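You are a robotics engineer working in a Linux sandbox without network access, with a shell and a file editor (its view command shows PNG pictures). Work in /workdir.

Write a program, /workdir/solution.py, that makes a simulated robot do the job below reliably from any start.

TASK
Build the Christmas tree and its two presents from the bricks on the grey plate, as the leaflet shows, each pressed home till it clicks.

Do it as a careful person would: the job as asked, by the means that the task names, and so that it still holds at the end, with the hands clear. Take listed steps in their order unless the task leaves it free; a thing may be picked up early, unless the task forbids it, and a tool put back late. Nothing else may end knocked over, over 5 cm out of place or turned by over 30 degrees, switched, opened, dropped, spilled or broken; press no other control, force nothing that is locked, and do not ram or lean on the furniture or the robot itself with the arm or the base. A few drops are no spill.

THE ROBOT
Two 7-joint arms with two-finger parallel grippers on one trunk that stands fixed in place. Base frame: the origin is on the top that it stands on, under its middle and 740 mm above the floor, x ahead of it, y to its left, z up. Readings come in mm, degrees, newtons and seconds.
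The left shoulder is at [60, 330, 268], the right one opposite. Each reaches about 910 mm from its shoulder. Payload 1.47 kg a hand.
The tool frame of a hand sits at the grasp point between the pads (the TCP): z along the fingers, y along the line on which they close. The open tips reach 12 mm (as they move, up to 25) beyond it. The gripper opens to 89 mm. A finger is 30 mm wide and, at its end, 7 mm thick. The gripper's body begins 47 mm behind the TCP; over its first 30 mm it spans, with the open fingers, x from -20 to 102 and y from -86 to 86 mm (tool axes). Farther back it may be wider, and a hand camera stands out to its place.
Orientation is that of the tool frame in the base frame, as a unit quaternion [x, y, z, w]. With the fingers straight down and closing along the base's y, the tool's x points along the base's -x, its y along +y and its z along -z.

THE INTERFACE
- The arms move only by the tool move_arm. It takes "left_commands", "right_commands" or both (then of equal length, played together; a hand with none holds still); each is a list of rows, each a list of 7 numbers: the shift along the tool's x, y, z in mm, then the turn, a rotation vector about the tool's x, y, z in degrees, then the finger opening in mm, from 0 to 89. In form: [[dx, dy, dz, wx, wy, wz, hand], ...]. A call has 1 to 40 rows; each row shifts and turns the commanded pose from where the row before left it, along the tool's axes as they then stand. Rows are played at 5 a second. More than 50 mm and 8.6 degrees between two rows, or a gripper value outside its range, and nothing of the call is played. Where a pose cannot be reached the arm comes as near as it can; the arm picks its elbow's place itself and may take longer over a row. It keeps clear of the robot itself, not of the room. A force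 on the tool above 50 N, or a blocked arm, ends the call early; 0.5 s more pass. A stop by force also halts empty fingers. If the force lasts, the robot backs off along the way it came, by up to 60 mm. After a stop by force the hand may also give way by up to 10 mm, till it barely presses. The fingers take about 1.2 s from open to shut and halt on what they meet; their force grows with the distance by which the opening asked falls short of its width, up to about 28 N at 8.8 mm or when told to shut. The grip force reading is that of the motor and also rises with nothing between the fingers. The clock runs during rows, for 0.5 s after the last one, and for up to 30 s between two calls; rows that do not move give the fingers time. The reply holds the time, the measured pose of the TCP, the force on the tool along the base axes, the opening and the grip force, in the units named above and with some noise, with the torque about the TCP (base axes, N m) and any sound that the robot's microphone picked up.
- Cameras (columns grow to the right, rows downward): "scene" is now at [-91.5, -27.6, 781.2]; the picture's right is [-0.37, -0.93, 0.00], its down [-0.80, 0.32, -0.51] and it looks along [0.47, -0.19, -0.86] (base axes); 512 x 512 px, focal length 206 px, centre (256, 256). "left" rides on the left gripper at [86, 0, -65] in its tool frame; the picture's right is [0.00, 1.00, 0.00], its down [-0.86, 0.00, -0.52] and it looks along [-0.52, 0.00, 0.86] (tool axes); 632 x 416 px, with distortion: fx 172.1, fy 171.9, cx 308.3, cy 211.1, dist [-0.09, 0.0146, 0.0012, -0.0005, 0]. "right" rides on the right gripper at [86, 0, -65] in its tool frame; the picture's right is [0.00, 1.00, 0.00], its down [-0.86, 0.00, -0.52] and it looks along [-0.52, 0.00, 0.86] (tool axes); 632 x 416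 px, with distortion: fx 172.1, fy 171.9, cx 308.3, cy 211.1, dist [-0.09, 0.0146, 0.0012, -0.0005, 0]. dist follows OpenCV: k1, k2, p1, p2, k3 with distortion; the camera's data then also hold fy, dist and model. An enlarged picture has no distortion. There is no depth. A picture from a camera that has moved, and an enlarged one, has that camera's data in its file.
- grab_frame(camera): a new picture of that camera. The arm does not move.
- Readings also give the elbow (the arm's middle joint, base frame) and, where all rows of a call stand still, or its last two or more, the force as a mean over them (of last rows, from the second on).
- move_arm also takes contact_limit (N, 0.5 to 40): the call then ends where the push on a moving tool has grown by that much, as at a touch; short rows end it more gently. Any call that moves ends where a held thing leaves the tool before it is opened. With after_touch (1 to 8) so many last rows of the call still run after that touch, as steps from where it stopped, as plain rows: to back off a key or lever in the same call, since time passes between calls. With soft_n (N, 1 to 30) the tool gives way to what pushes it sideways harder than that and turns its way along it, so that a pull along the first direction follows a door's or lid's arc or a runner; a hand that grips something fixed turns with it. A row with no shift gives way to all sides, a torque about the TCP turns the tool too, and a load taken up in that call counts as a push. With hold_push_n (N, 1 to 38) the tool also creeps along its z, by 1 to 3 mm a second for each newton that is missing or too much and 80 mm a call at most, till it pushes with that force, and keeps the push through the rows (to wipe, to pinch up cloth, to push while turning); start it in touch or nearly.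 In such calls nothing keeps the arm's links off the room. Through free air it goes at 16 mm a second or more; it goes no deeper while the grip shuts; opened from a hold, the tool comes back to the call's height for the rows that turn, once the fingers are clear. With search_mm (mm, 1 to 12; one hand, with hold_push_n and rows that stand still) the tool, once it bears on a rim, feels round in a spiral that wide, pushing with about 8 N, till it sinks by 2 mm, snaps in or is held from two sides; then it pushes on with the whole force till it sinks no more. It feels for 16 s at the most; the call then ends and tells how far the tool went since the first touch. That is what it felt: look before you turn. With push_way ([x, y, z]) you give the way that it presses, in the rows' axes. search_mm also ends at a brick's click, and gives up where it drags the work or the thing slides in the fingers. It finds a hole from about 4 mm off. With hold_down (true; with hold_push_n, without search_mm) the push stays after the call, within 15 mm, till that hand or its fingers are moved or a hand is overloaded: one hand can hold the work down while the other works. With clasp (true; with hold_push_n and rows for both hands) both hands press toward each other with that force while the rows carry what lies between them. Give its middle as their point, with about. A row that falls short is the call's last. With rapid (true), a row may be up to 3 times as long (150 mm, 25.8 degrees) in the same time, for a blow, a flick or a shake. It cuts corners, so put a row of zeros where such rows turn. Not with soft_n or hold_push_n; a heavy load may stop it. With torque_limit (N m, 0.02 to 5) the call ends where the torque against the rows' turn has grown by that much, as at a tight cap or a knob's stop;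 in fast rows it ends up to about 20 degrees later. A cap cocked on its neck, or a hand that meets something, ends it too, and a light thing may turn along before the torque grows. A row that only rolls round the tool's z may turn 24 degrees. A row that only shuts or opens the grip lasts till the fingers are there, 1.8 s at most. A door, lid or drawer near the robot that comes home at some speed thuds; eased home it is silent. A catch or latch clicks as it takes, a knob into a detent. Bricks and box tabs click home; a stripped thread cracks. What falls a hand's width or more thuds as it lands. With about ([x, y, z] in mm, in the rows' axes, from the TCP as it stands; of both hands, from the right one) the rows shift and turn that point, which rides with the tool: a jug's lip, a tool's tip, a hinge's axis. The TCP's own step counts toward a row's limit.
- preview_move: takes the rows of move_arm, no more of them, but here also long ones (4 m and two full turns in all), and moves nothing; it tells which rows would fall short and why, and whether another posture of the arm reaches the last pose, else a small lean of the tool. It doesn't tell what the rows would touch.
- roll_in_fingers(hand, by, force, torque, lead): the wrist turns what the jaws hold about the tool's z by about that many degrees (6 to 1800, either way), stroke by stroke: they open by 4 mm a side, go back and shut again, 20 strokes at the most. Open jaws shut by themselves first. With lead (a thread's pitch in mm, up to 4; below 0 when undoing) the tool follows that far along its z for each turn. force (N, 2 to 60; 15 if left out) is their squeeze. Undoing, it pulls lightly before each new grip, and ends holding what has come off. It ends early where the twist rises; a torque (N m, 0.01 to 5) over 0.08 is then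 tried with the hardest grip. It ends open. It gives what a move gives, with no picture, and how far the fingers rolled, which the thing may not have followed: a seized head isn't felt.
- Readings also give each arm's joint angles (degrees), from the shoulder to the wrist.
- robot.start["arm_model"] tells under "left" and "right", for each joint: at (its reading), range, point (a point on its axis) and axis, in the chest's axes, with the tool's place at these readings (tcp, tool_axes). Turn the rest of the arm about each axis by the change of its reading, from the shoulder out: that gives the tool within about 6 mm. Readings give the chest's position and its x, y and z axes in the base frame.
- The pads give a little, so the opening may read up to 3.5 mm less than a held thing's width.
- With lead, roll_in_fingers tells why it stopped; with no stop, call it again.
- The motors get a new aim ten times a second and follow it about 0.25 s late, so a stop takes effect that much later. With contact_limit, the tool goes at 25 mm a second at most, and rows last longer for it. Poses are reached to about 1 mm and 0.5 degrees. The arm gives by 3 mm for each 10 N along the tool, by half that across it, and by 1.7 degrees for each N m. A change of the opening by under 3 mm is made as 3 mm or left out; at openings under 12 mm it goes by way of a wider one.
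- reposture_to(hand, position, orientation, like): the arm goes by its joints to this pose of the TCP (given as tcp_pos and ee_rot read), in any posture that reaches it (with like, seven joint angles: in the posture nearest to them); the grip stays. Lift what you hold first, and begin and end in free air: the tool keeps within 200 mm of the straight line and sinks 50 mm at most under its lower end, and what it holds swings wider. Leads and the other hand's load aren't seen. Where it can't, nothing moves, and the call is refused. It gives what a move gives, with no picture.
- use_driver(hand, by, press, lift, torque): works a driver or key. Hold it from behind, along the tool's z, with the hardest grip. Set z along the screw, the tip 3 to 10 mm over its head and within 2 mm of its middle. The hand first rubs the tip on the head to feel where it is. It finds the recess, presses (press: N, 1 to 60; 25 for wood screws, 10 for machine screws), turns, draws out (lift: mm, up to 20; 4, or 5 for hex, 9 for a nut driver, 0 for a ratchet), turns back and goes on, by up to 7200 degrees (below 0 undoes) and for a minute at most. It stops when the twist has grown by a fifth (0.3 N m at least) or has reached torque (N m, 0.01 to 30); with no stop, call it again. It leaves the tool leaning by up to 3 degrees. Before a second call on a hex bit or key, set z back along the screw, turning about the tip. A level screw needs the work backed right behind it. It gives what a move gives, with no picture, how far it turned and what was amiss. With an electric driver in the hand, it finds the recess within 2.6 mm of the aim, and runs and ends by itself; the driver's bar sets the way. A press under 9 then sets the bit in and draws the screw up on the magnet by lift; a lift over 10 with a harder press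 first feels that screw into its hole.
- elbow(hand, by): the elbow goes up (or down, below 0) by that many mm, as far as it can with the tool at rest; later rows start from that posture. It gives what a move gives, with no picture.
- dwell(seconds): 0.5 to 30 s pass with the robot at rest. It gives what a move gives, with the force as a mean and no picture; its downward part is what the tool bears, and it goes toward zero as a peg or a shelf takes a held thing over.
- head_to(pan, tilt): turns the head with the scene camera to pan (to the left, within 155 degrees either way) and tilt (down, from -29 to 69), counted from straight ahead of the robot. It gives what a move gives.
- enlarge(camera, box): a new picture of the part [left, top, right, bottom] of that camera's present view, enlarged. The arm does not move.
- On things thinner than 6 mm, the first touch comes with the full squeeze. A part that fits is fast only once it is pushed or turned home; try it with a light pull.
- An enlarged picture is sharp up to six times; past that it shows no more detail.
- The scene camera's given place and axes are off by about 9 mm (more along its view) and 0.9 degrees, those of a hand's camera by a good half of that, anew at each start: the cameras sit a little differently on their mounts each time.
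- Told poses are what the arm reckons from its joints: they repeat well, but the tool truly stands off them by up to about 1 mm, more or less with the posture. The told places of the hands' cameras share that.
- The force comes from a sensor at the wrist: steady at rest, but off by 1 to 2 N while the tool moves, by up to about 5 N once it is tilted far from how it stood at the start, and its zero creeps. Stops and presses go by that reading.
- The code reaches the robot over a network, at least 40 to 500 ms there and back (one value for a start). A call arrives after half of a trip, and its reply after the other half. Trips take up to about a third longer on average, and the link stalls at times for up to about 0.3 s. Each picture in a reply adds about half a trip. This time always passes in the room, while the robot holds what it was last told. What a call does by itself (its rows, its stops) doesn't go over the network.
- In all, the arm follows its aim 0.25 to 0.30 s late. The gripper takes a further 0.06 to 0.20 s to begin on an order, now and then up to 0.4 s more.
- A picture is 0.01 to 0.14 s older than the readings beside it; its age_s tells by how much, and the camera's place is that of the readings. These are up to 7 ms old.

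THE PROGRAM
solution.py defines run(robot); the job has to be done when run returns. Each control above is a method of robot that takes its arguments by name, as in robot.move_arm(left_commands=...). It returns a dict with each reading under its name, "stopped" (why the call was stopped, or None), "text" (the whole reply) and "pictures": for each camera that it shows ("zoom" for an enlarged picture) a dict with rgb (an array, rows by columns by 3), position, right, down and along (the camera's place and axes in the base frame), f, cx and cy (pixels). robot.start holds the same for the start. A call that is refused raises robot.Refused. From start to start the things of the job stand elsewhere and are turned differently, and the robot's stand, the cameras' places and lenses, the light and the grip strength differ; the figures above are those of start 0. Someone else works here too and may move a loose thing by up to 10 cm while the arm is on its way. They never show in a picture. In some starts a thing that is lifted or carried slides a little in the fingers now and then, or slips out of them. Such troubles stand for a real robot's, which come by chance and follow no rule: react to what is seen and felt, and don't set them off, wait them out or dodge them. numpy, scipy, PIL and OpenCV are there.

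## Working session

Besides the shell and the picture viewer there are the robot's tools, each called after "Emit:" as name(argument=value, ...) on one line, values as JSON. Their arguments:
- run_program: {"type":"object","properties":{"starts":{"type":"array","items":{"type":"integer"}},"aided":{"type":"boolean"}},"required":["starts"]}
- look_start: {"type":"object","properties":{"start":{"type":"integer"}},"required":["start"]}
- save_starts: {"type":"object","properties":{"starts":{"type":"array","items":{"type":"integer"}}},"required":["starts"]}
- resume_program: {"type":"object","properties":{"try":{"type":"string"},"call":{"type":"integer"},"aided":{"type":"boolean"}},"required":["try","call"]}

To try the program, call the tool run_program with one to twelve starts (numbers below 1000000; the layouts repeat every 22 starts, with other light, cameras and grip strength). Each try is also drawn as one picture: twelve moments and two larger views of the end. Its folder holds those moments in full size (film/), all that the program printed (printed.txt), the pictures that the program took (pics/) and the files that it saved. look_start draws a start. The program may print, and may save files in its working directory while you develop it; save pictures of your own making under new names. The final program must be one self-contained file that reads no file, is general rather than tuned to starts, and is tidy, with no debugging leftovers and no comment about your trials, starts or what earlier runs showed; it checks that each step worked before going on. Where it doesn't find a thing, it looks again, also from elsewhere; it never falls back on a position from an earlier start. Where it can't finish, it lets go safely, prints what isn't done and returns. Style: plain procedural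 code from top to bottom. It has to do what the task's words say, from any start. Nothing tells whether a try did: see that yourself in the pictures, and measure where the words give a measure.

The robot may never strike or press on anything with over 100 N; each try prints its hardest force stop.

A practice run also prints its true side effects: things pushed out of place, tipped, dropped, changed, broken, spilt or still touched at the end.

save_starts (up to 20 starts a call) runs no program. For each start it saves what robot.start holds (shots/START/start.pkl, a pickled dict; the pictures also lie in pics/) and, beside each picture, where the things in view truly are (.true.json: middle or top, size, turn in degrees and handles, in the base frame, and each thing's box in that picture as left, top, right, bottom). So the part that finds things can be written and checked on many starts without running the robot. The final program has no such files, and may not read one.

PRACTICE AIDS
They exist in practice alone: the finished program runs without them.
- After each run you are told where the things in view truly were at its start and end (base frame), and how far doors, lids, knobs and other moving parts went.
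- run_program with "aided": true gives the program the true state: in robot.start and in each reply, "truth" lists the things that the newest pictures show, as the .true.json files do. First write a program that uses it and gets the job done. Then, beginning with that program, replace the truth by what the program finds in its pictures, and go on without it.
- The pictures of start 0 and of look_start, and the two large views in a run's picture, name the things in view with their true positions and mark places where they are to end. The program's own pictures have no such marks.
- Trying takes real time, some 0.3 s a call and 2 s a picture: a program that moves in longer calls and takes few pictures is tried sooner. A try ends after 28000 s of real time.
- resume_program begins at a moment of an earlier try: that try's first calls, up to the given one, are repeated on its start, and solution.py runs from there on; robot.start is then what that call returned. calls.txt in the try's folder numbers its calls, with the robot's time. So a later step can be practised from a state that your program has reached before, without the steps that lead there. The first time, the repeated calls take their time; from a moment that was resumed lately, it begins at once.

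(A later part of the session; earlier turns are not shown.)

```bash
cd /workdir && cat src/55_survey.py src/60_plan.py
```

```text
# ---------------------------------------------------------------- finding the board, the leaflet and the plate

def find_board_and_leaflet():
    """Find both roughly with the head's camera, turning the head until they are in view."""
    for head in (None, (0, 55), (-25, 55), (25, 55)):
        if head:
            world.state = world.robot.head_to(pan=head[0], tilt=head[1])
        view = make_view(world.robot.grab_frame(camera="scene")["pictures"]["scene"], "scene")
        maps, freedom = evidence(view, 2), (30, 30, 10, 1, 1, 5)
        poses = [shift(500) @ shift(*p) @ turn(z=angle) for p in grid(160, 320, 160) for angle in range(0, 180, 3)]
        found = search(view, SHAPES["board"], poses, grid(80, 80, 13), maps, colour_mask(view, "mat"))
        board, match = best_fit(view, SHAPES["board"], found, freedom, 15)
        if match < 0.65:
            continue
        poses = [levelled(board, 0) @ turn(z=side) @ shift(0, 330) @ shift(*p) @ turn(z=angle)
                 for side in (0, 180) for p in grid(240, 0, 120) for angle in range(-45, 46, 3)]
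        found = search(view, SHAPES["leaflet"], poses, grid(100, 100, 10), maps, colour_mask(view, "card"))
        leaflet, match = best_fit(view, SHAPES["leaflet"], found, freedom, 12)
        if match > 0.55:
            world.board, world.leaflet = levelled(board, 0), levelled(leaflet, 0)
            if (inverse(world.board) @ world.leaflet)[1, 3] < 0:  # the board's y shall point to the leaflet
                world.board = world.board @ turn(z=180)
            return
    raise Trouble("the board and the leaflet were not found")


def find_again(view, name, T, colour):
    """The level pose of the board or the leaflet near where it was, or that pose if it can't be made out."""
    poses = [T @ turn(z=angle) for angle in np.arange(-12, 13, 1.5)]
    maps = evidence(view, 4 * pixels_per_mm(view, T))
    found = search(view, SHAPES[name], poses, grid(110, 110, 5), maps, colour_mask(view, colour))
    seen, match = best_fit(view, SHAPES[name], found, (20, 20, 6, 0.7, 0.7, 3), 8)
    return levelled(seen, 0) if match > 0.5 else T


def search_build(view, T, radius, angles, others=NOTHING):
    """Search for the plate, with what is built on it, within this radius of a pose and at these turns from it."""
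    shape = build_shape()
    maps = evidence(view, 1.8 * pixels_per_mm(view, T))
    mask = np.max([colour_mask(view, colour) for colour in {"grey"} | {step[0] for step in world.built}], axis=0)
    found = search(view, shape, [T @ turn(z=angle) for angle in angles], grid(radius, radius, 2.7), maps, mask)
    return best_fit(view, shape, found, (8, 8, 10, 2, 2, 4), 3.5, others)


def find_plate(hand, view):
    """Look closely at each grey patch of this view until one of them is the plate."""
    for blob in blobs(view, "grey")[:4]:
        T, match = search_build(look(hand, around(blob.place + [0, 0, 50], 120, 110)),
                                shift(*blob.place[:2], BOARD[2]), 50, range(0, 360 if world.built else 180, 3))
        if match > 0.6:
            return T
    raise Trouble("the plate was not found")


def solve_mount(sights, plate):
    """The camera's correction and the plate's pose that best explain several sights of the plate.

    A sight is the camera's told pose and the plate's pose as seen from it.
    """
    marks = rectangle(60, 44, 8)

    def misses(v):
        correction, T = untwist(v[:6]), plate @ untwist(v[6:])
        lying = np.arctan((apply(T, marks)[:, 2] - 8 - BOARD[2]) / 3) * 3  # the plate most likely lies on the board
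        seen = [apply(inverse(told @ correction) @ T, marks) - apply(pose, marks) for told, pose in sights]
        return np.r_[v[:3] / 12, v[3:6] / 1.2, lying, np.ravel(seen) / 0.5]

    v = least_squares(misses, np.zeros(12)).x
    return untwist(v[:6]), plate @ untwist(v[6:])


def calibrate(hand):
    """Work out how a hand's camera sits on its mount from views of the plate from several sides."""
    top = apply(world.plate, build_shape().corners)[:, 2].max()
    tools = np.array([shift(*world.plate[:2, 3], top) @ turn(z=angle) @ FINGERS_DOWN @ turn(y=pitch) @ shift(z=-back)
                      for back in (120, 200) for pitch in (15, 0, 30, 45) for angle in range(0, 360, 15)])
    joints, fine = reachable(hand, tools, hand_spheres(89), 25)
    sights, left_to_try = [], list(np.flatnonzero(fine))
    while left_to_try and len(sights) < 4:
        goal = min(left_to_try, key=lambda i: 10 * (i // 24) + abs(joints[i, 6] - (100, 0, -100, 50)[len(sights)]))
        left_to_try.remove(goal)
        travel(hand, joints[goal])
        view = look(hand, apply(world.plate, build_shape().corners * [1.25, 1.3, 1]))
        T, match = search_build(view, world.plate, 22, (-4, -2, 0, 2, 4))
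        if match > 0.6:
            sights.append((view.told, inverse(view.pose) @ T))
            world.correction[hand], world.plate = solve_mount(sights, T)
        elif len(left_to_try) < fine.sum() - 6:
            break
    if len(sights) < 3:
        raise Trouble(f"the {hand} camera did not get enough views of the plate")
    world.calibrated.add(hand)


def overlook(along, across):
    """Take the nearer hand high over this place on the board, with its camera facing the leaflet."""
    over = world.board @ shift(along, across, 300) @ turn(z=-90) @ FINGERS_DOWN
    for hand in sorted(HANDS, key=lambda h: (h not in world.calibrated, np.linalg.norm(SHOULDERS[h] - over[:3, 3]))):
        park(other(hand))
        joints, fine = reachable(hand, over, hand_spheres(89), 20)
        if fine[0]:
            set_gap(hand, 89)
            travel(hand, joints[0])
            return hand
    return None


def survey():
    """Find everything afresh from above, from more places as long as something is missing."""
    world.loose, plate_found = [], False
    for along, across in ((0, -50), (-180, -50), (180, -50), (0, -150), (-90, 30), (90, 30), (0, -50)):
        try:
            hand = overlook(along, across)
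            if hand is None:
                continue
            view = look(hand, apply(world.board, rectangle(380, 200, 0)))
            world.board = find_again(view, "board", world.board, "mat")
            world.leaflet = find_again(look(hand, apply(world.leaflet, CARD * 1.15)), "leaflet", world.leaflet, "card")
            if not plate_found:
                world.plate, plate_found = find_plate(hand, view), True
            if hand not in world.calibrated:
                calibrate(hand)
                return survey()
        except Trouble as trouble:
            print(f"While looking around: {trouble}.")
            continue
        for end in (-1, 1):
            view = look(hand, apply(world.board @ shift(end * 250), rectangle(300, 260, 10)))
            for colour in BRICK_COLOURS:
                for blob in blobs(view, colour):
                    if any(np.linalg.norm(blob.place - still.place) < 20 for still in blobs(view, colour)):
                        update_bricks(look(hand, around(blob.place, 70)))
        if not missing_bricks():
            return
    if not plate_found:
        raise Trouble("the plate was not found")


# ---------------------------------------------------------------- planning how to hold a brick

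PAD = np.array(list(itertools.product(np.arange(-15, 16, 3), [0], np.arange(-25.5, 0, 3))), float)
LOOK_BACK = 60  # the hand looks at a brick from this far before it takes it


def closing_frames(brick):
    """Frames in a brick's middle whose y is a line on which the fingers can close, and whose z points up."""
    x, y, z = brick.pose[:3, :3].T
    upright = tilt(brick.pose) < 45
    axes = [y] if brick.kind == "slope" else [y, x]
    if abs(z[2]) < 0.7:
        axes = [np.cross(z, UP)] if brick.kind == "round" else axes + [z]
    for axis in axes:
        for side in (1, -1) * int(abs(axis[2]) < 0.7):
            across = side * axis / np.linalg.norm(axis)
            along = np.cross(across, z if upright else UP)
            frame = shift(*middle(brick.pose))
            frame[:3, :3] = np.c_[along, across, np.cross(along, across)]
            frame[:3, ::2] /= np.linalg.norm(along)
            yield frame


def grasps(brick, plain):
    """Ways to grasp a brick, best first. Plain ones stand square and nearly straight on it."""
    options = []
    for frame in closing_frames(brick):
        corners = apply(inverse(frame) @ brick.pose, SHAPES[brick.kind].corners)
        low, high = corners.min(0), corners.max(0)
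        width = high[1] - low[1]
        if width > (40 if plain else 70):
            continue
        pitches, skews = ((0, 12, -12), (0,)) if plain else ((0, 15, -15, 30, -30, 45, -45, 55), (0, 12, -12, 22, -22))
        slides = np.array([0, 3, -3, 6, -6, 10, -10] + [20, -20] * int(high[0] > 25 and not plain))
        for pitch, skew, slide, rise in itertools.product(pitches, skews, slides, (8, 11) if plain else (4, 8, 11)):
            lean = np.radians(pitch)
            height = max(low[2] + rise - 3 * bool(pitch and plain) + 16 * abs(np.sin(lean)), high[2] - 24)
            tips = (frame @ shift(slide + 8 * np.sin(2 * lean), (low[1] + high[1]) / 2, height) @ turn(z=skew)
                    @ FINGERS_DOWN @ turn(y=pitch))
            overlap = 9 * np.sum(depth_outside(apply(inverse(brick.pose) @ tips, PAD), SHAPES[brick.kind].solids[:1]) < 0)
            span = width + 2 * max(high[0] + abs(slide), 16) * np.sin(np.radians(abs(skew)))
            for play_, cost in ((16, 0), (8, 3)):
                if overlap > 90 and span + play_ <= 89:
                    cost += (abs(pitch) / 4 + abs(skew) + abs(slide) / 3 + abs(rise - 8) + (width > 40) * 4
                             + max(0, 200 - overlap) / 20)
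                    options.append(SimpleNamespace(tool=tips @ shift(z=-tip_reach(width)), width=width, cost=cost,
                                                   gap=round(span + play_), turned=turn(z=skew)))
    return sorted(options, key=lambda option: option.cost)


def free_grasps(hand, brick, options):
    """Those of the options that this hand can look at, approach and take, with the postures to look from."""
    free = []
    for gap in {option.gap for option in options}:
        some = [option for option in options if option.gap == gap and not any(
            hand == who and np.abs(twist(inverse(tool) @ option.tool)).max() < 7 for who, tool in world.shunned)]
        if some:
            tools = np.array([option.tool for option in some])
            spheres = np.r_[hand_spheres(gap), hand_spheres(some[0].width)]
            low, fine = reachable(hand, tools, spheres, 1.5, brick)
            fine &= hand_room(tools @ shift(z=-15), spheres, obstacles(brick)) > 1.5
            high = np.zeros_like(low)
            high[fine], fine[fine] = reachable(hand, tools[fine] @ shift(z=-LOOK_BACK), spheres, 8)
            fine &= np.abs(high - low).max(1) < 40
            free += [(option.cost + np.abs(q - joint_angles(hand)).max() / 100 + max(0, abs(q[6]) - 140) / 10, option, q)
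                     for option, q, ok in zip(some, high, fine) if ok]
    return [(option, q) for _, option, q in sorted(free, key=lambda item: item[0])]


def plan_place(hand, step, grip, margin):
    """The pose on the plate for a brick held with this grip, or None if the hand can't press it in there."""
    seats = np.array([seat(step) @ turn(z=angle) for angle in range(0, 360, KINDS[step[1]][2])])
    tools = world.plate @ seats @ inverse(grip)
    across = grip[1, :3]
    if tilt(grip @ FINGERS_DOWN) > 20 or np.abs(across[:2]).max() < 0.95 or abs(across[0]) > 0.5 and step[1] in ("2x4", "2x6"):
        return None
    spheres = np.r_[hand_spheres(32), hand_spheres(40)]
    joints, fine = reachable(hand, tools, spheres, margin)
    top = max(build_shape().corners[:, 2].max() + 12 - seats[0, 2, 3], 20)
    for up in (top / 3, 2 * top / 3, top):
        fine &= reachable(hand, shift(z=up) @ tools, spheres, margin)[1]
    if not fine.any():
        return None
    room = hand_room(tools, spheres[spheres[:, 3] > 0], obstacles())
    cost = np.maximum(np.abs(joints[:, 6]), 130) + abs(joints[:, 6] - joint_angles(hand)[6]) / 10 - 5 * np.minimum(room, 12)
    return seats[np.argmin(np.where(fine, cost, np.inf))]


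def disorder(kind, T):
    """How many quarter turns in the hand a brick that lies like this is from standing upright."""
    up = T[2, :3]
    if up[2] > 0.7:
        return 0
    if up[2] < -0.7:
        return 3
    return 2 if abs(up[1]) > 0.7 and kind in ("2x6", "slope") else 1


def plan_put_down(hand, kind, grip, near, limit):
    """A free place near this one to put a held brick down, lying with less disorder than the limit."""
    lies = [np.eye(4), turn(y=-90), turn(y=90), turn(x=90), turn(x=-90)]
    if kind == "slope":
        del lies[2]
    spheres = np.r_[hand_spheres(32), hand_spheres(46), hand_spheres(80)[:26:5]]
    spots = apply(world.board, grid(BOARD[0] - 50, BOARD[1] - 45, 22) + BOARD[2] * UP)
    room = depth_outside(spots + 4 * UP, np.concatenate([moved(T, SHAPES[part].block) for part, T in known_parts()]))
    room -= np.linalg.norm(SHAPES[kind].half)
    cost = (np.linalg.norm(spots - near, axis=1) / 4 + np.linalg.norm(spots - world.plate[:3, 3], axis=1)
            - 4 * np.minimum(room, 35))
    spots = spots[np.argsort(np.where(room > 8, cost, np.inf))[:min(30, np.sum(room > 8))]]
    for lie in sorted(lies, key=lambda lie: disorder(kind, lie)):
        rest = set_down(kind, lie @ shift(z=-HEIGHT / 2), 0)
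        tool = rest @ inverse(grip)
        if (disorder(kind, lie) >= limit or tilt(tool @ FINGERS_DOWN) > 62
                or (apply(tool, spheres[:, :3])[:, 2] - spheres[:, 3]).min() < 1):
            continue
        poses = np.array([shift(*spot) @ turn(z=angle) @ rest for spot in spots for angle in range(0, 360, 30)])
        if len(poses):
            tools = poses @ inverse(grip)
            joints, fine = reachable(hand, tools, spheres, 0.9)
            fine &= reachable(hand, shift(z=45) @ tools, spheres, 8)[1]
            fine &= reachable(hand, tools @ shift(z=-LOOK_BACK), spheres, 8)[1]
            cost = np.arange(len(poses)) // 12 + np.abs(joints - joint_angles(hand)).max(1) / 20 + np.abs(joints[:, 6]) / 40
            if fine.any():
                return poses[np.argmin(np.where(fine, cost, np.inf))]
    return None


def plan_pick(bricks, step):
    """The hand, brick, grasp and posture to look from: straight for the step if possible, else to put it down anew."""
    hands = sorted(HANDS, key=lambda hand: np.linalg.norm(SHOULDERS[hand] - world.plate[:3, 3]))
    for direct, hand, brick in itertools.product((True, False), hands, bricks):
        if direct and (step is None or tilt(brick.pose) > 45):
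            continue
        limit = max(1, disorder(brick.kind, brick.pose))
        for option, joints in free_grasps(hand, brick, grasps(brick, direct))[:60 if direct else 400]:
            grip = inverse(option.tool) @ brick.pose @ option.turned
            if (plan_place(hand, step, grip, 2.5) if direct else
                    plan_put_down(hand, brick.kind, grip, middle(brick.pose), limit)) is not None:
                return SimpleNamespace(hand=hand, brick=brick, grasp=option, joints=joints, grip=grip, limit=limit)
    return None
```

```bash
cd /workdir && cat src/70_act.py src/80_run.py devlog.py
```

```text
# ---------------------------------------------------------------- picking, putting down and pressing in

def look_at_held(hand, also=np.zeros((0, 3))):
    """A view of the held brick and of these points. The grip is measured in it."""
    held = world.held[hand]
    shape = SHAPES[held.kind]
    view = look(hand, np.r_[apply(tool_pose(hand) @ held.grip, shape.corners * 1.3 - 3 * UP), also])
    freedom = (3, 3, 3, 4, 4, 4)
    T, match = fit_edges(view, shape, view.tool @ held.grip, freedom, 2.5)
    if match < 0.72:
        pivot = view.tool @ shift(z=18)
        poses = [pivot @ turn(y=angle) @ shift(z=-18) @ held.grip for angle in range(-60, 61, 6)]
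        offsets = grid(20, 16, 2)[:, [0, 2, 1]] @ view.tool[:3, :3].T
        maps = evidence(view, 1.4 * pixels_per_mm(view, T))
        found = search(view, shape, poses, offsets, maps, colour_mask(view, held.colour) | colour_mask(view, "glare"))
        T, match = max((T, match), best_fit(view, shape, found, freedom, 2.5), key=lambda fit: fit[1])
    if match < 0.5:
        raise Trouble("the brick is not seen between the fingers")
    held.grip = inverse(view.tool) @ T
    return view


def pick(plan):
    """Look at the brick from close by, take it and lift it. Returns whether it lay as planned."""
    hand, grasp = plan.hand, plan.grasp
    set_gap(hand, grasp.gap)
    if move_straight(hand, grasp.tool @ shift(z=-22)) or move_straight(hand, grasp.tool, contact_limit=6):
        raise Trouble("the fingers met something beside the brick")
    if np.abs(twist(inverse(grasp.tool) @ tool_pose(hand))).max() > 3:
        raise Trouble("the hand did not get to the brick")
    set_gap(hand, 0)
    if abs(world.state[hand + "_finger_gap"] - grasp.width + 1) > 4:
        raise Trouble("the fingers did not close on the brick")
    world.loose.remove(plan.brick)
    world.held[hand] = SimpleNamespace(colour=plan.brick.colour, kind=plan.brick.kind, grip=plan.grip)
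    lift = shift(z=45) @ tool_pose(hand) if tilt(grasp.tool @ FINGERS_DOWN) < 20 else shift(z=20) @ tool_pose(hand) @ shift(z=-40)
    if move_straight(hand, lift, step=15):
        raise Trouble(f"lifting the brick failed: {world.state['stopped']}")
    look_at_held(hand)


def approach(colour, kind, step):
    """Bring a hand to a brick of this colour and kind, and return the plan that holds for how it lies now."""
    seen_from = None
    for _ in range(5):
        bricks = [brick for brick in world.loose if (brick.colour, brick.kind) == (colour, kind)]
        bricks.sort(key=lambda brick: apart(brick.pose, world.plate if seen_from is None else seen_from))
        if not bricks:
            raise Trouble(f"no {colour} {kind} brick is in sight")
        plan = plan_pick(bricks, step)
        if plan is None:
            raise Trouble(f"no hand can take the {colour} {kind} brick")
        hand, look_from = plan.hand, plan.grasp.tool @ shift(z=-LOOK_BACK)
        if seen_from is not None and np.abs(twist(inverse(look_from) @ tool_pose(hand))).max() < 12:
            return plan
        park(other(hand))
        if hand not in world.calibrated:
            calibrate(hand)
        set_gap(hand, plan.grasp.gap)
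        try:
            travel(hand, plan.joints)
        except Trouble:
            world.shunned.append((hand, plan.grasp.tool))
            raise
        update_bricks(look(hand, around(middle(plan.brick.pose), SHAPES[kind].half[0] + 50)))
        seen_from = plan.brick.pose
    raise Trouble(f"the {colour} {kind} brick keeps turning up elsewhere")


def carry(hand, pose):
    """Take the held brick to this pose."""
    joints, reached = postures(hand, pose @ inverse(world.held[hand].grip))
    if not reached[0]:
        raise Trouble("the arm can't carry the brick there")
    travel(hand, joints[0])


def let_go(hand):
    """Open the fingers a little and draw them back."""
    set_gap(hand, min(89, round(world.state[hand + "_finger_gap"]) + 9))
    world.held[hand] = None
    move_straight(hand, tool_pose(hand) @ shift(z=-35))


def put_down(hand, limit):
    """Set the held brick down on a free part of the board."""
    held = world.held[hand]
    pose = plan_put_down(hand, held.kind, held.grip, tool_pose(hand)[:3, 3], limit)
    if pose is None:
        pose = plan_put_down(hand, held.kind, held.grip, tool_pose(hand)[:3, 3], 3)
    if pose is None:
        raise Trouble("there is no place to put the brick down")
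    carry(hand, shift(z=45) @ pose)
    look_at_held(hand)
    if not move_straight(hand, shift(z=8) @ pose @ inverse(held.grip), contact_limit=8):
        move_straight(hand, shift(z=-3) @ pose @ inverse(held.grip), step=1.5, contact_limit=3)
    let_go(hand)
    world.loose.append(SimpleNamespace(colour=held.colour, kind=held.kind, pose=pose))


def sight(hand, target):
    """Measure the held brick and the build in one view. Returns the brick's pose as seen from its target."""
    held, shape = world.held[hand], build_shape()
    beneath = shape.corners[shape.corners[:, 2] > target[2, 3] - 42]
    beneath = np.clip(beneath, target[:3, 3] - 60, target[:3, 3] + [60, 60, 25])
    view = look_at_held(hand, apply(world.plate, beneath))
    brick = view.tool @ held.grip
    others = np.r_[moved(brick, SHAPES[held.kind].solids), bodies((b.kind, b.pose) for b in world.loose)]
    T, match = fit_edges(view, shape, world.plate, (3, 3, 1, 0.3, 0.3, 2), 2.5, others)
    if match < 0.55:
        raise Trouble("the plate is not where it was")
    world.plate = T
    return inverse(world.plate @ target) @ brick


def locate_build(hand):
    """Make sure where the plate is, in a view of all of it."""
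    held, shape = world.held[hand], build_shape()
    view = look(hand, apply(world.plate, shape.corners * [1.3, 1.4, 1]))
    others = moved(view.tool @ held.grip, SHAPES[held.kind].solids) if held else NOTHING
    fit = fit_edges(view, shape, world.plate, (4, 4, 2, 0.5, 0.5, 3), 3, others)
    if fit[1] < 0.78:
        fit = max(fit, search_build(view, world.plate, 40, range(-12, 13, 2), others), key=lambda fit: fit[1])
    if fit[1] < 0.6:
        raise Trouble("the plate is not where it was")
    world.plate = fit[0]


def place(hand, step, target):
    """Line the held brick up over its studs by eye, press it home and let go."""
    held = world.held[hand]
    aside = shift(x=1.8) if held.kind == "slope" else np.eye(4)  # a slope comes down clear of its neighbour
    top = max(build_shape().corners[:, 2].max() + 12 - target[2, 3], 20)
    carry(hand, world.plate @ target @ shift(z=top) @ aside)
    locate_build(hand)
    sight(hand, target)
    for height, offset in ((top, aside), (7, aside)):
        if move_straight(hand, world.plate @ target @ shift(z=height) @ offset @ inverse(held.grip), contact_limit=6):
            raise Trouble("the brick met something on its way down")
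    for _ in range(4):
        off = twist(sight(hand, target))
        if np.abs(off[:2]).max() < 0.45 and abs(off[5]) < 0.6:
            break
        move_straight(hand, world.plate @ target @ shift(z=7) @ inverse(held.grip))
    for attempt in range(3):
        down = tool_pose(hand)[:3, :3].T @ -world.plate[:3, 2]
        play(hand, np.zeros((10, 6)), hold_push_n=28, search_mm=3, push_way=down.tolist())
        clicked = "click" in str(world.state.get("heard"))
        off = twist(sight(hand, target))
        if clicked or np.abs(off).max() < 1:
            world.built.append(step)
            let_go(hand)
            return
        move_straight(hand, world.plate @ target @ shift(z=7) @ inverse(held.grip))
    raise Trouble("the brick did not click home")


# ---------------------------------------------------------------- the job from start to end

def turn_plate_well():
    """The plate looks the same from both sides. Choose the front from which every brick has the board under it."""
    def support(T):
        return min(30, inside_board(np.array([apply(T, seat(step)[:3, 3]) for step in STEPS])).min())

    world.plate = max((world.plate, world.plate @ turn(z=180)),
                      key=lambda T: support(T) + 0.01 * T[:3, 1] @ world.board[:3, 1])


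def build_step(step):
    """Fetch the step's brick, regrasp it until it is held well, and press it in."""
    for _ in range(6):
        plan = approach(step[0], step[1], step)
        pick(plan)
        target = plan_place(plan.hand, step, world.held[plan.hand].grip, 1)
        if target is not None:
            place(plan.hand, step, target)
            return
        put_down(plan.hand, plan.limit)
    raise Trouble("the brick could not be taken squarely")


def back_off():
    """After trouble: raise the hands, and put down what they still hold."""
    for hand in HANDS:
        if world.held[hand] and world.state[hand + "_finger_gap"] < 12:
            world.held[hand] = None
        if hand_room(tool_pose(hand), carried_spheres(hand), obstacles())[0] < 30:
            if not world.held[hand]:
                set_gap(hand, max(44, min(89, round(world.state[hand + "_finger_gap"]) + 4)))
            move_straight(hand, shift(z=20) @ tool_pose(hand) @ shift(z=-35))
        if world.held[hand]:
            put_down(hand, 3)


def run(robot):
    world.robot, world.state, world.lenses = robot, robot.start, robot.start["pictures"]
    world.mount = {hand: inverse(tool_pose(hand)) @ told_pose(world.lenses[hand]) for hand in HANDS}
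    world.correction = {camera: np.eye(4) for camera in (*HANDS, "scene")}
    world.gap, world.held = {hand: 89 for hand in HANDS}, {hand: None for hand in HANDS}
    world.built, world.loose, world.shunned, world.calibrated = [], [], [], set()
    try:
        for hand in HANDS:
            move_straight(hand, shift(z=max(0, 430 - tool_pose(hand)[2, 3])) @ tool_pose(hand))
        find_board_and_leaflet()
        world.plate = world.board
        for hand in HANDS:
            park(hand)
        survey()
        turn_plate_well()
        troubles = 0
        while len(world.built) < len(STEPS) and troubles < 4:
            step = STEPS[len(world.built)]
            try:
                build_step(step)
            except Trouble as trouble:
                print(f"With the {step[0]} {step[1]} brick: {trouble}.")
                troubles += 1
                back_off()
                survey()
        for hand in HANDS:
            park(hand)
    except Trouble as trouble:
        print(f"Stopping: {trouble}.")
    for colour, kind, *_ in STEPS[len(world.built):]:
        print(f"Not built in: the {colour} {kind} brick.")


# ---- development only: tracing
import pickle, time, traceback, os, builtins
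np.set_printoptions(precision=2, suppress=True, linewidth=200)
LOG = open('log.txt', 'w') if not globals().get('NOLOG') else None
def log(*a):
    builtins.print(f"{world.state.get('t', 0):6.1f} #{world.robot.n}", *a, file=LOG, flush=True)
def print(*a):
    builtins.print(*a); log('PRINT', *a)
class Proxy:
    def __init__(s, r): s.r = r; s.n = 0; s.start = r.start; s.Refused = r.Refused
    def __getattr__(s, k):
        f = getattr(s.r, k)
        def g(**a):
            s.n += 1
            o = f(**a)
            if k == 'enlarge':
                pickle.dump(dict(pic=o['pictures']['zoom'], hand=a['camera'], truth=o.get('truth'), world=snapshot()), open(f'v{s.n:04d}.pkl', 'wb'))
            elif o.get('stopped') or o.get('heard') or 'hold_push_n' in a:
                log('   ', k, {x: y for x, y in a.items() if 'commands' not in x and x in ('hold_push_n', 'search_mm', 'contact_limit')}, 'stopped:', o.get('stopped'), 'heard:', o.get('heard'), {x: y for x, y in o.items() if 'went' in x or 'search' in x or 'felt' in x}, [o[h + '_ft_force'] for h in HANDS if h + '_commands' in a])
            return o
        return g
def snapshot():
    w = {k: v for k, v in vars(world).items() if k not in ('robot', 'lenses', 'state')}
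    w['state'] = {k: v for k, v in world.state.items() if k not in ('pictures', 'arm_model')}
    return w
def P(T): return np.r_[T[:3, 3], heading(T), tilt(T)].round(1)
def trace(name, show):
    f = globals()[name]
    def g(*a, **k):
        t = time.process_time()
        try: r = f(*a, **k)
        except Trouble as e:
            log(name, 'TROUBLE', e); raise
        s = show(r, *a, **k)
        if s is not None: log(name, s, f'({time.process_time() - t:.1f}s)')
        return r
    globals()[name] = g
LAST = []
def _fit(r, view, shape, *a, **k):
    LAST.append(round(r[1], 2))
trace('fit_edges', _fit)
trace('find_board_and_leaflet', lambda r: f'{P(world.board)} {P(world.leaflet)}')
trace('find_again', lambda r, v, n, T, c: f'{n} {P(r)} {max(LAST[-6:])}')
trace('search_build', lambda r, *a, **k: f'{P(r[0]) if r[1] else None} {r[1]:.2f}')
trace('calibrate', lambda r, h: f'{h} {twist(world.correction[h])} {P(world.plate)}')
trace('identify', lambda r, v, b, l, s: f'{b.colour} {b.place.round()} {b.area:.0f} {l.start} {s} -> ' + (f'{r.kind} {P(r.pose)} {r.match:.2f}' if r.match else 'none'))
trace('survey', lambda r: f'{len(world.loose)} missing {dict(missing_bricks())}')
trace('plan_pick', lambda r, b, s: 'None' if r is None else f'{r.hand} {r.brick.colour} {r.brick.kind} {P(r.brick.pose)} grip {twist(r.grip @ FINGERS_DOWN)} gap {r.grasp.gap} cost {r.grasp.cost:.1f} q {r.joints.round()}')
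trace('look_at_held', lambda r, h, *a: f'{twist(world.held[h].grip @ FINGERS_DOWN)} {LAST[-1]} gap {world.state[h + "_finger_gap"]}' if not a else None)
trace('sight', lambda r, h, t: f'off {twist(r)} m {LAST[-2:]} grip {twist(world.held[h].grip @ FINGERS_DOWN)} plate {P(world.plate)}')
trace('locate_build', lambda r, h: f'{P(world.plate)} {LAST[-1]}')
trace('put_down', lambda r, h, l: f'{P(world.loose[-1].pose)}')
trace('build_step', lambda r, s: f'DONE {s[:2]}')
_run = run
def run(robot):
    _run(Proxy(robot))
```

Emit:
run_program(starts=[7,6])

```text
start 7: the program ran to its end; ended at 135 s after 79 calls; force stops 0; side effects: none; picture: runs/013_start7/film.png
truly, at the start (base frame, mm): grey base plate middle [482.0, -206.0, 15.0], turned 0.0 degrees; red two-by-four brick middle [217.0, -332.0, 22.0], turned -178.0 degrees; green two-by-six brick middle [649.0, -271.0, 22.0], turned 1.0 degrees; orange two-by-two brick middle [333.0, -134.0, 22.0], turned 176.0 degrees; green two-by-two sloped brick middle [369.0, -223.0, 22.0], turned 152.0 degrees; green two-by-two sloped brick middle [265.0, -133.0, 22.0], turned -178.0 degrees; green two-by-four brick middle [750.0, -346.0, 22.0], turned 164.0 degrees; green two-by-two sloped brick middle [615.0, -198.0, 22.0], turned -3.0 degrees; green two-by-two sloped brick middle [613.0, -131.0, 22.0], turned -178.0 degrees; green two-by-two brick middle [171.0, -207.0, 22.0], turned 87.0 degrees; yellow round brick middle [121.0, -161.0, 12.0], turned 178.0 degrees; blue two-by-two brick middle [669.0, -339.0, 22.0], turned -64.0 degrees; red two-by-two brick middle [306.0, -267.0, 22.0], turned 93.0 degrees; brick tree leaflet middle [379.0, 119.0, 133.0], turned -8.0 degrees; brick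 board middle [480.0, -205.0, 5.0], turned 0.0 degrees
truly, at the end (base frame, mm): grey base plate middle [363.0, -305.0, 28.0], turned -30.0 degrees; red two-by-four brick middle [373.0, -293.0, 41.0], turned 150.0 degrees; green two-by-six brick middle [649.0, -271.0, 22.0], turned 1.0 degrees; orange two-by-two brick middle [333.0, -135.0, 22.0], turned 176.0 degrees; green two-by-two sloped brick middle [369.0, -223.0, 22.0], turned 152.0 degrees; green two-by-two sloped brick middle [265.0, -133.0, 22.0], turned -178.0 degrees; green two-by-four brick middle [750.0, -346.0, 22.0], turned 164.0 degrees; green two-by-two sloped brick middle [615.0, -198.0, 22.0], turned -3.0 degrees; green two-by-two sloped brick middle [613.0, -131.0, 22.0], turned -178.0 degrees; green two-by-two brick middle [171.0, -207.0, 22.0], turned 87.0 degrees; yellow round brick middle [121.0, -161.0, 12.0], turned 178.0 degrees; blue two-by-two brick middle [669.0, -339.0, 22.0], turned -64.0 degrees; red two-by-two brick middle [306.0, -267.0, 22.0], turned 93.0 degrees; brick board middle [480.0, -205.0, 5.0], turned 0.0 degrees; brick tree leaflet middle [379.0, 119.0, 133.0], turned -8.0 degrees
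With the red 2x4 brick: the plate is not where it was.
While looking around: there is no clear way for the arm.
While looking around: there is no clear way for the arm.
While looking around: there is no clear way for the arm.
While looking around: there is no clear way for the arm.
While looking around: there is no clear way for the arm.
While looking around: there is no clear way for the arm.
While looking around: there is no clear way for the arm.
Stopping: the plate was not found.
Not built in: the red 2x4 brick.
Not built in: the green 2x6 brick.
Not built in: the orange 2x2 brick.
Not built in: the green slope brick.
Not built in: the green slope brick.
Not built in: the green 2x4 brick.
Not built in: the green slope brick.
Not built in: the green slope brick.
Not built in: the green 2x2 brick.
Not built in: the yellow round brick.
Not built in: the red 2x2 brick.
Not built in: the blue 2x2 brick.

start 6: the program ran to its end; ended at 293 s after 211 calls; force stops 0; side effects: none; picture: runs/013_start6/film.png
truly, at the start (base frame, mm): grey base plate middle [518.0, 206.0, 15.0], turned 180.0 degrees; red two-by-four brick middle [902.0, 242.0, 12.0], turned -165.0 degrees; green two-by-six brick middle [351.0, 271.0, 22.0], turned -179.0 degrees; orange two-by-two brick middle [669.0, 94.0, 22.0], turned 69.0 degrees; green two-by-two sloped brick middle [732.0, 194.0, 22.0], turned -116.0 degrees; green two-by-two sloped brick middle [735.0, 133.0, 22.0], turned 2.0 degrees; green two-by-four brick middle [312.0, 340.0, 22.0], turned -121.0 degrees; green two-by-two sloped brick middle [385.0, 198.0, 22.0], turned 177.0 degrees; green two-by-two sloped brick middle [387.0, 131.0, 22.0], turned 2.0 degrees; green two-by-two brick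 middle [825.0, 208.0, 22.0], turned 53.0 degrees; yellow round brick middle [768.0, 332.0, 22.0], turned 22.0 degrees; blue two-by-two brick middle [218.0, 243.0, 22.0], turned 42.0 degrees; red two-by-two brick middle [639.0, 210.0, 22.0], turned 6.0 degrees; brick tree leaflet middle [634.0, -103.0, 133.0], turned -180.0 degrees; brick board middle [520.0, 205.0, 5.0], turned 180.0 degrees
truly, at the end (base frame, mm): grey base plate middle [610.0, 308.0, 15.0], turned -180.0 degrees; red two-by-four brick middle [610.0, 292.0, 28.0], turned -180.0 degrees; green two-by-six brick middle [351.0, 271.0, 22.0], turned -179.0 degrees; orange two-by-two brick middle [669.0, 94.0, 22.0], turned 69.0 degrees; green two-by-two sloped brick middle [732.0, 194.0, 22.0], turned -116.0 degrees; green two-by-two sloped brick middle [735.0, 133.0, 22.0], turned 2.0 degrees; green two-by-four brick middle [312.0, 340.0, 22.0], turned -121.0 degrees; green two-by-two sloped brick middle [385.0, 198.0, 22.0], turned 177.0 degrees; green two-by-two sloped brick middle [387.0, 131.0, 22.0], turned 2.0 degrees; green two-by-two brick middle [825.0, 208.0, 22.0], turned 53.0 degrees; yellow round brick middle [768.0, 332.0, 22.0], turned 22.0 degrees; blue two-by-two brick middle [218.0, 243.0, 22.0], turned 42.0 degrees; red two-by-two brick middle [639.0, 210.0, 22.0], turned 6.0 degrees
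With the red 2x4 brick: the plate is not where it was.
With the red 2x4 brick: the plate is not where it was.
With the red 2x4 brick: the plate is not where it was.
With the red 2x4 brick: the plate is not where it was.
Not built in: the red 2x4 brick.
Not built in: the green 2x6 brick.
Not built in: the orange 2x2 brick.
Not built in: the green slope brick.
Not built in: the green slope brick.
Not built in: the green 2x4 brick.
Not built in: the green slope brick.
Not built in: the green slope brick.
Not built in: the green 2x2 brick.
Not built in: the yellow round brick.
Not built in: the red 2x2 brick.
Not built in: the blue 2x2 brick.
```

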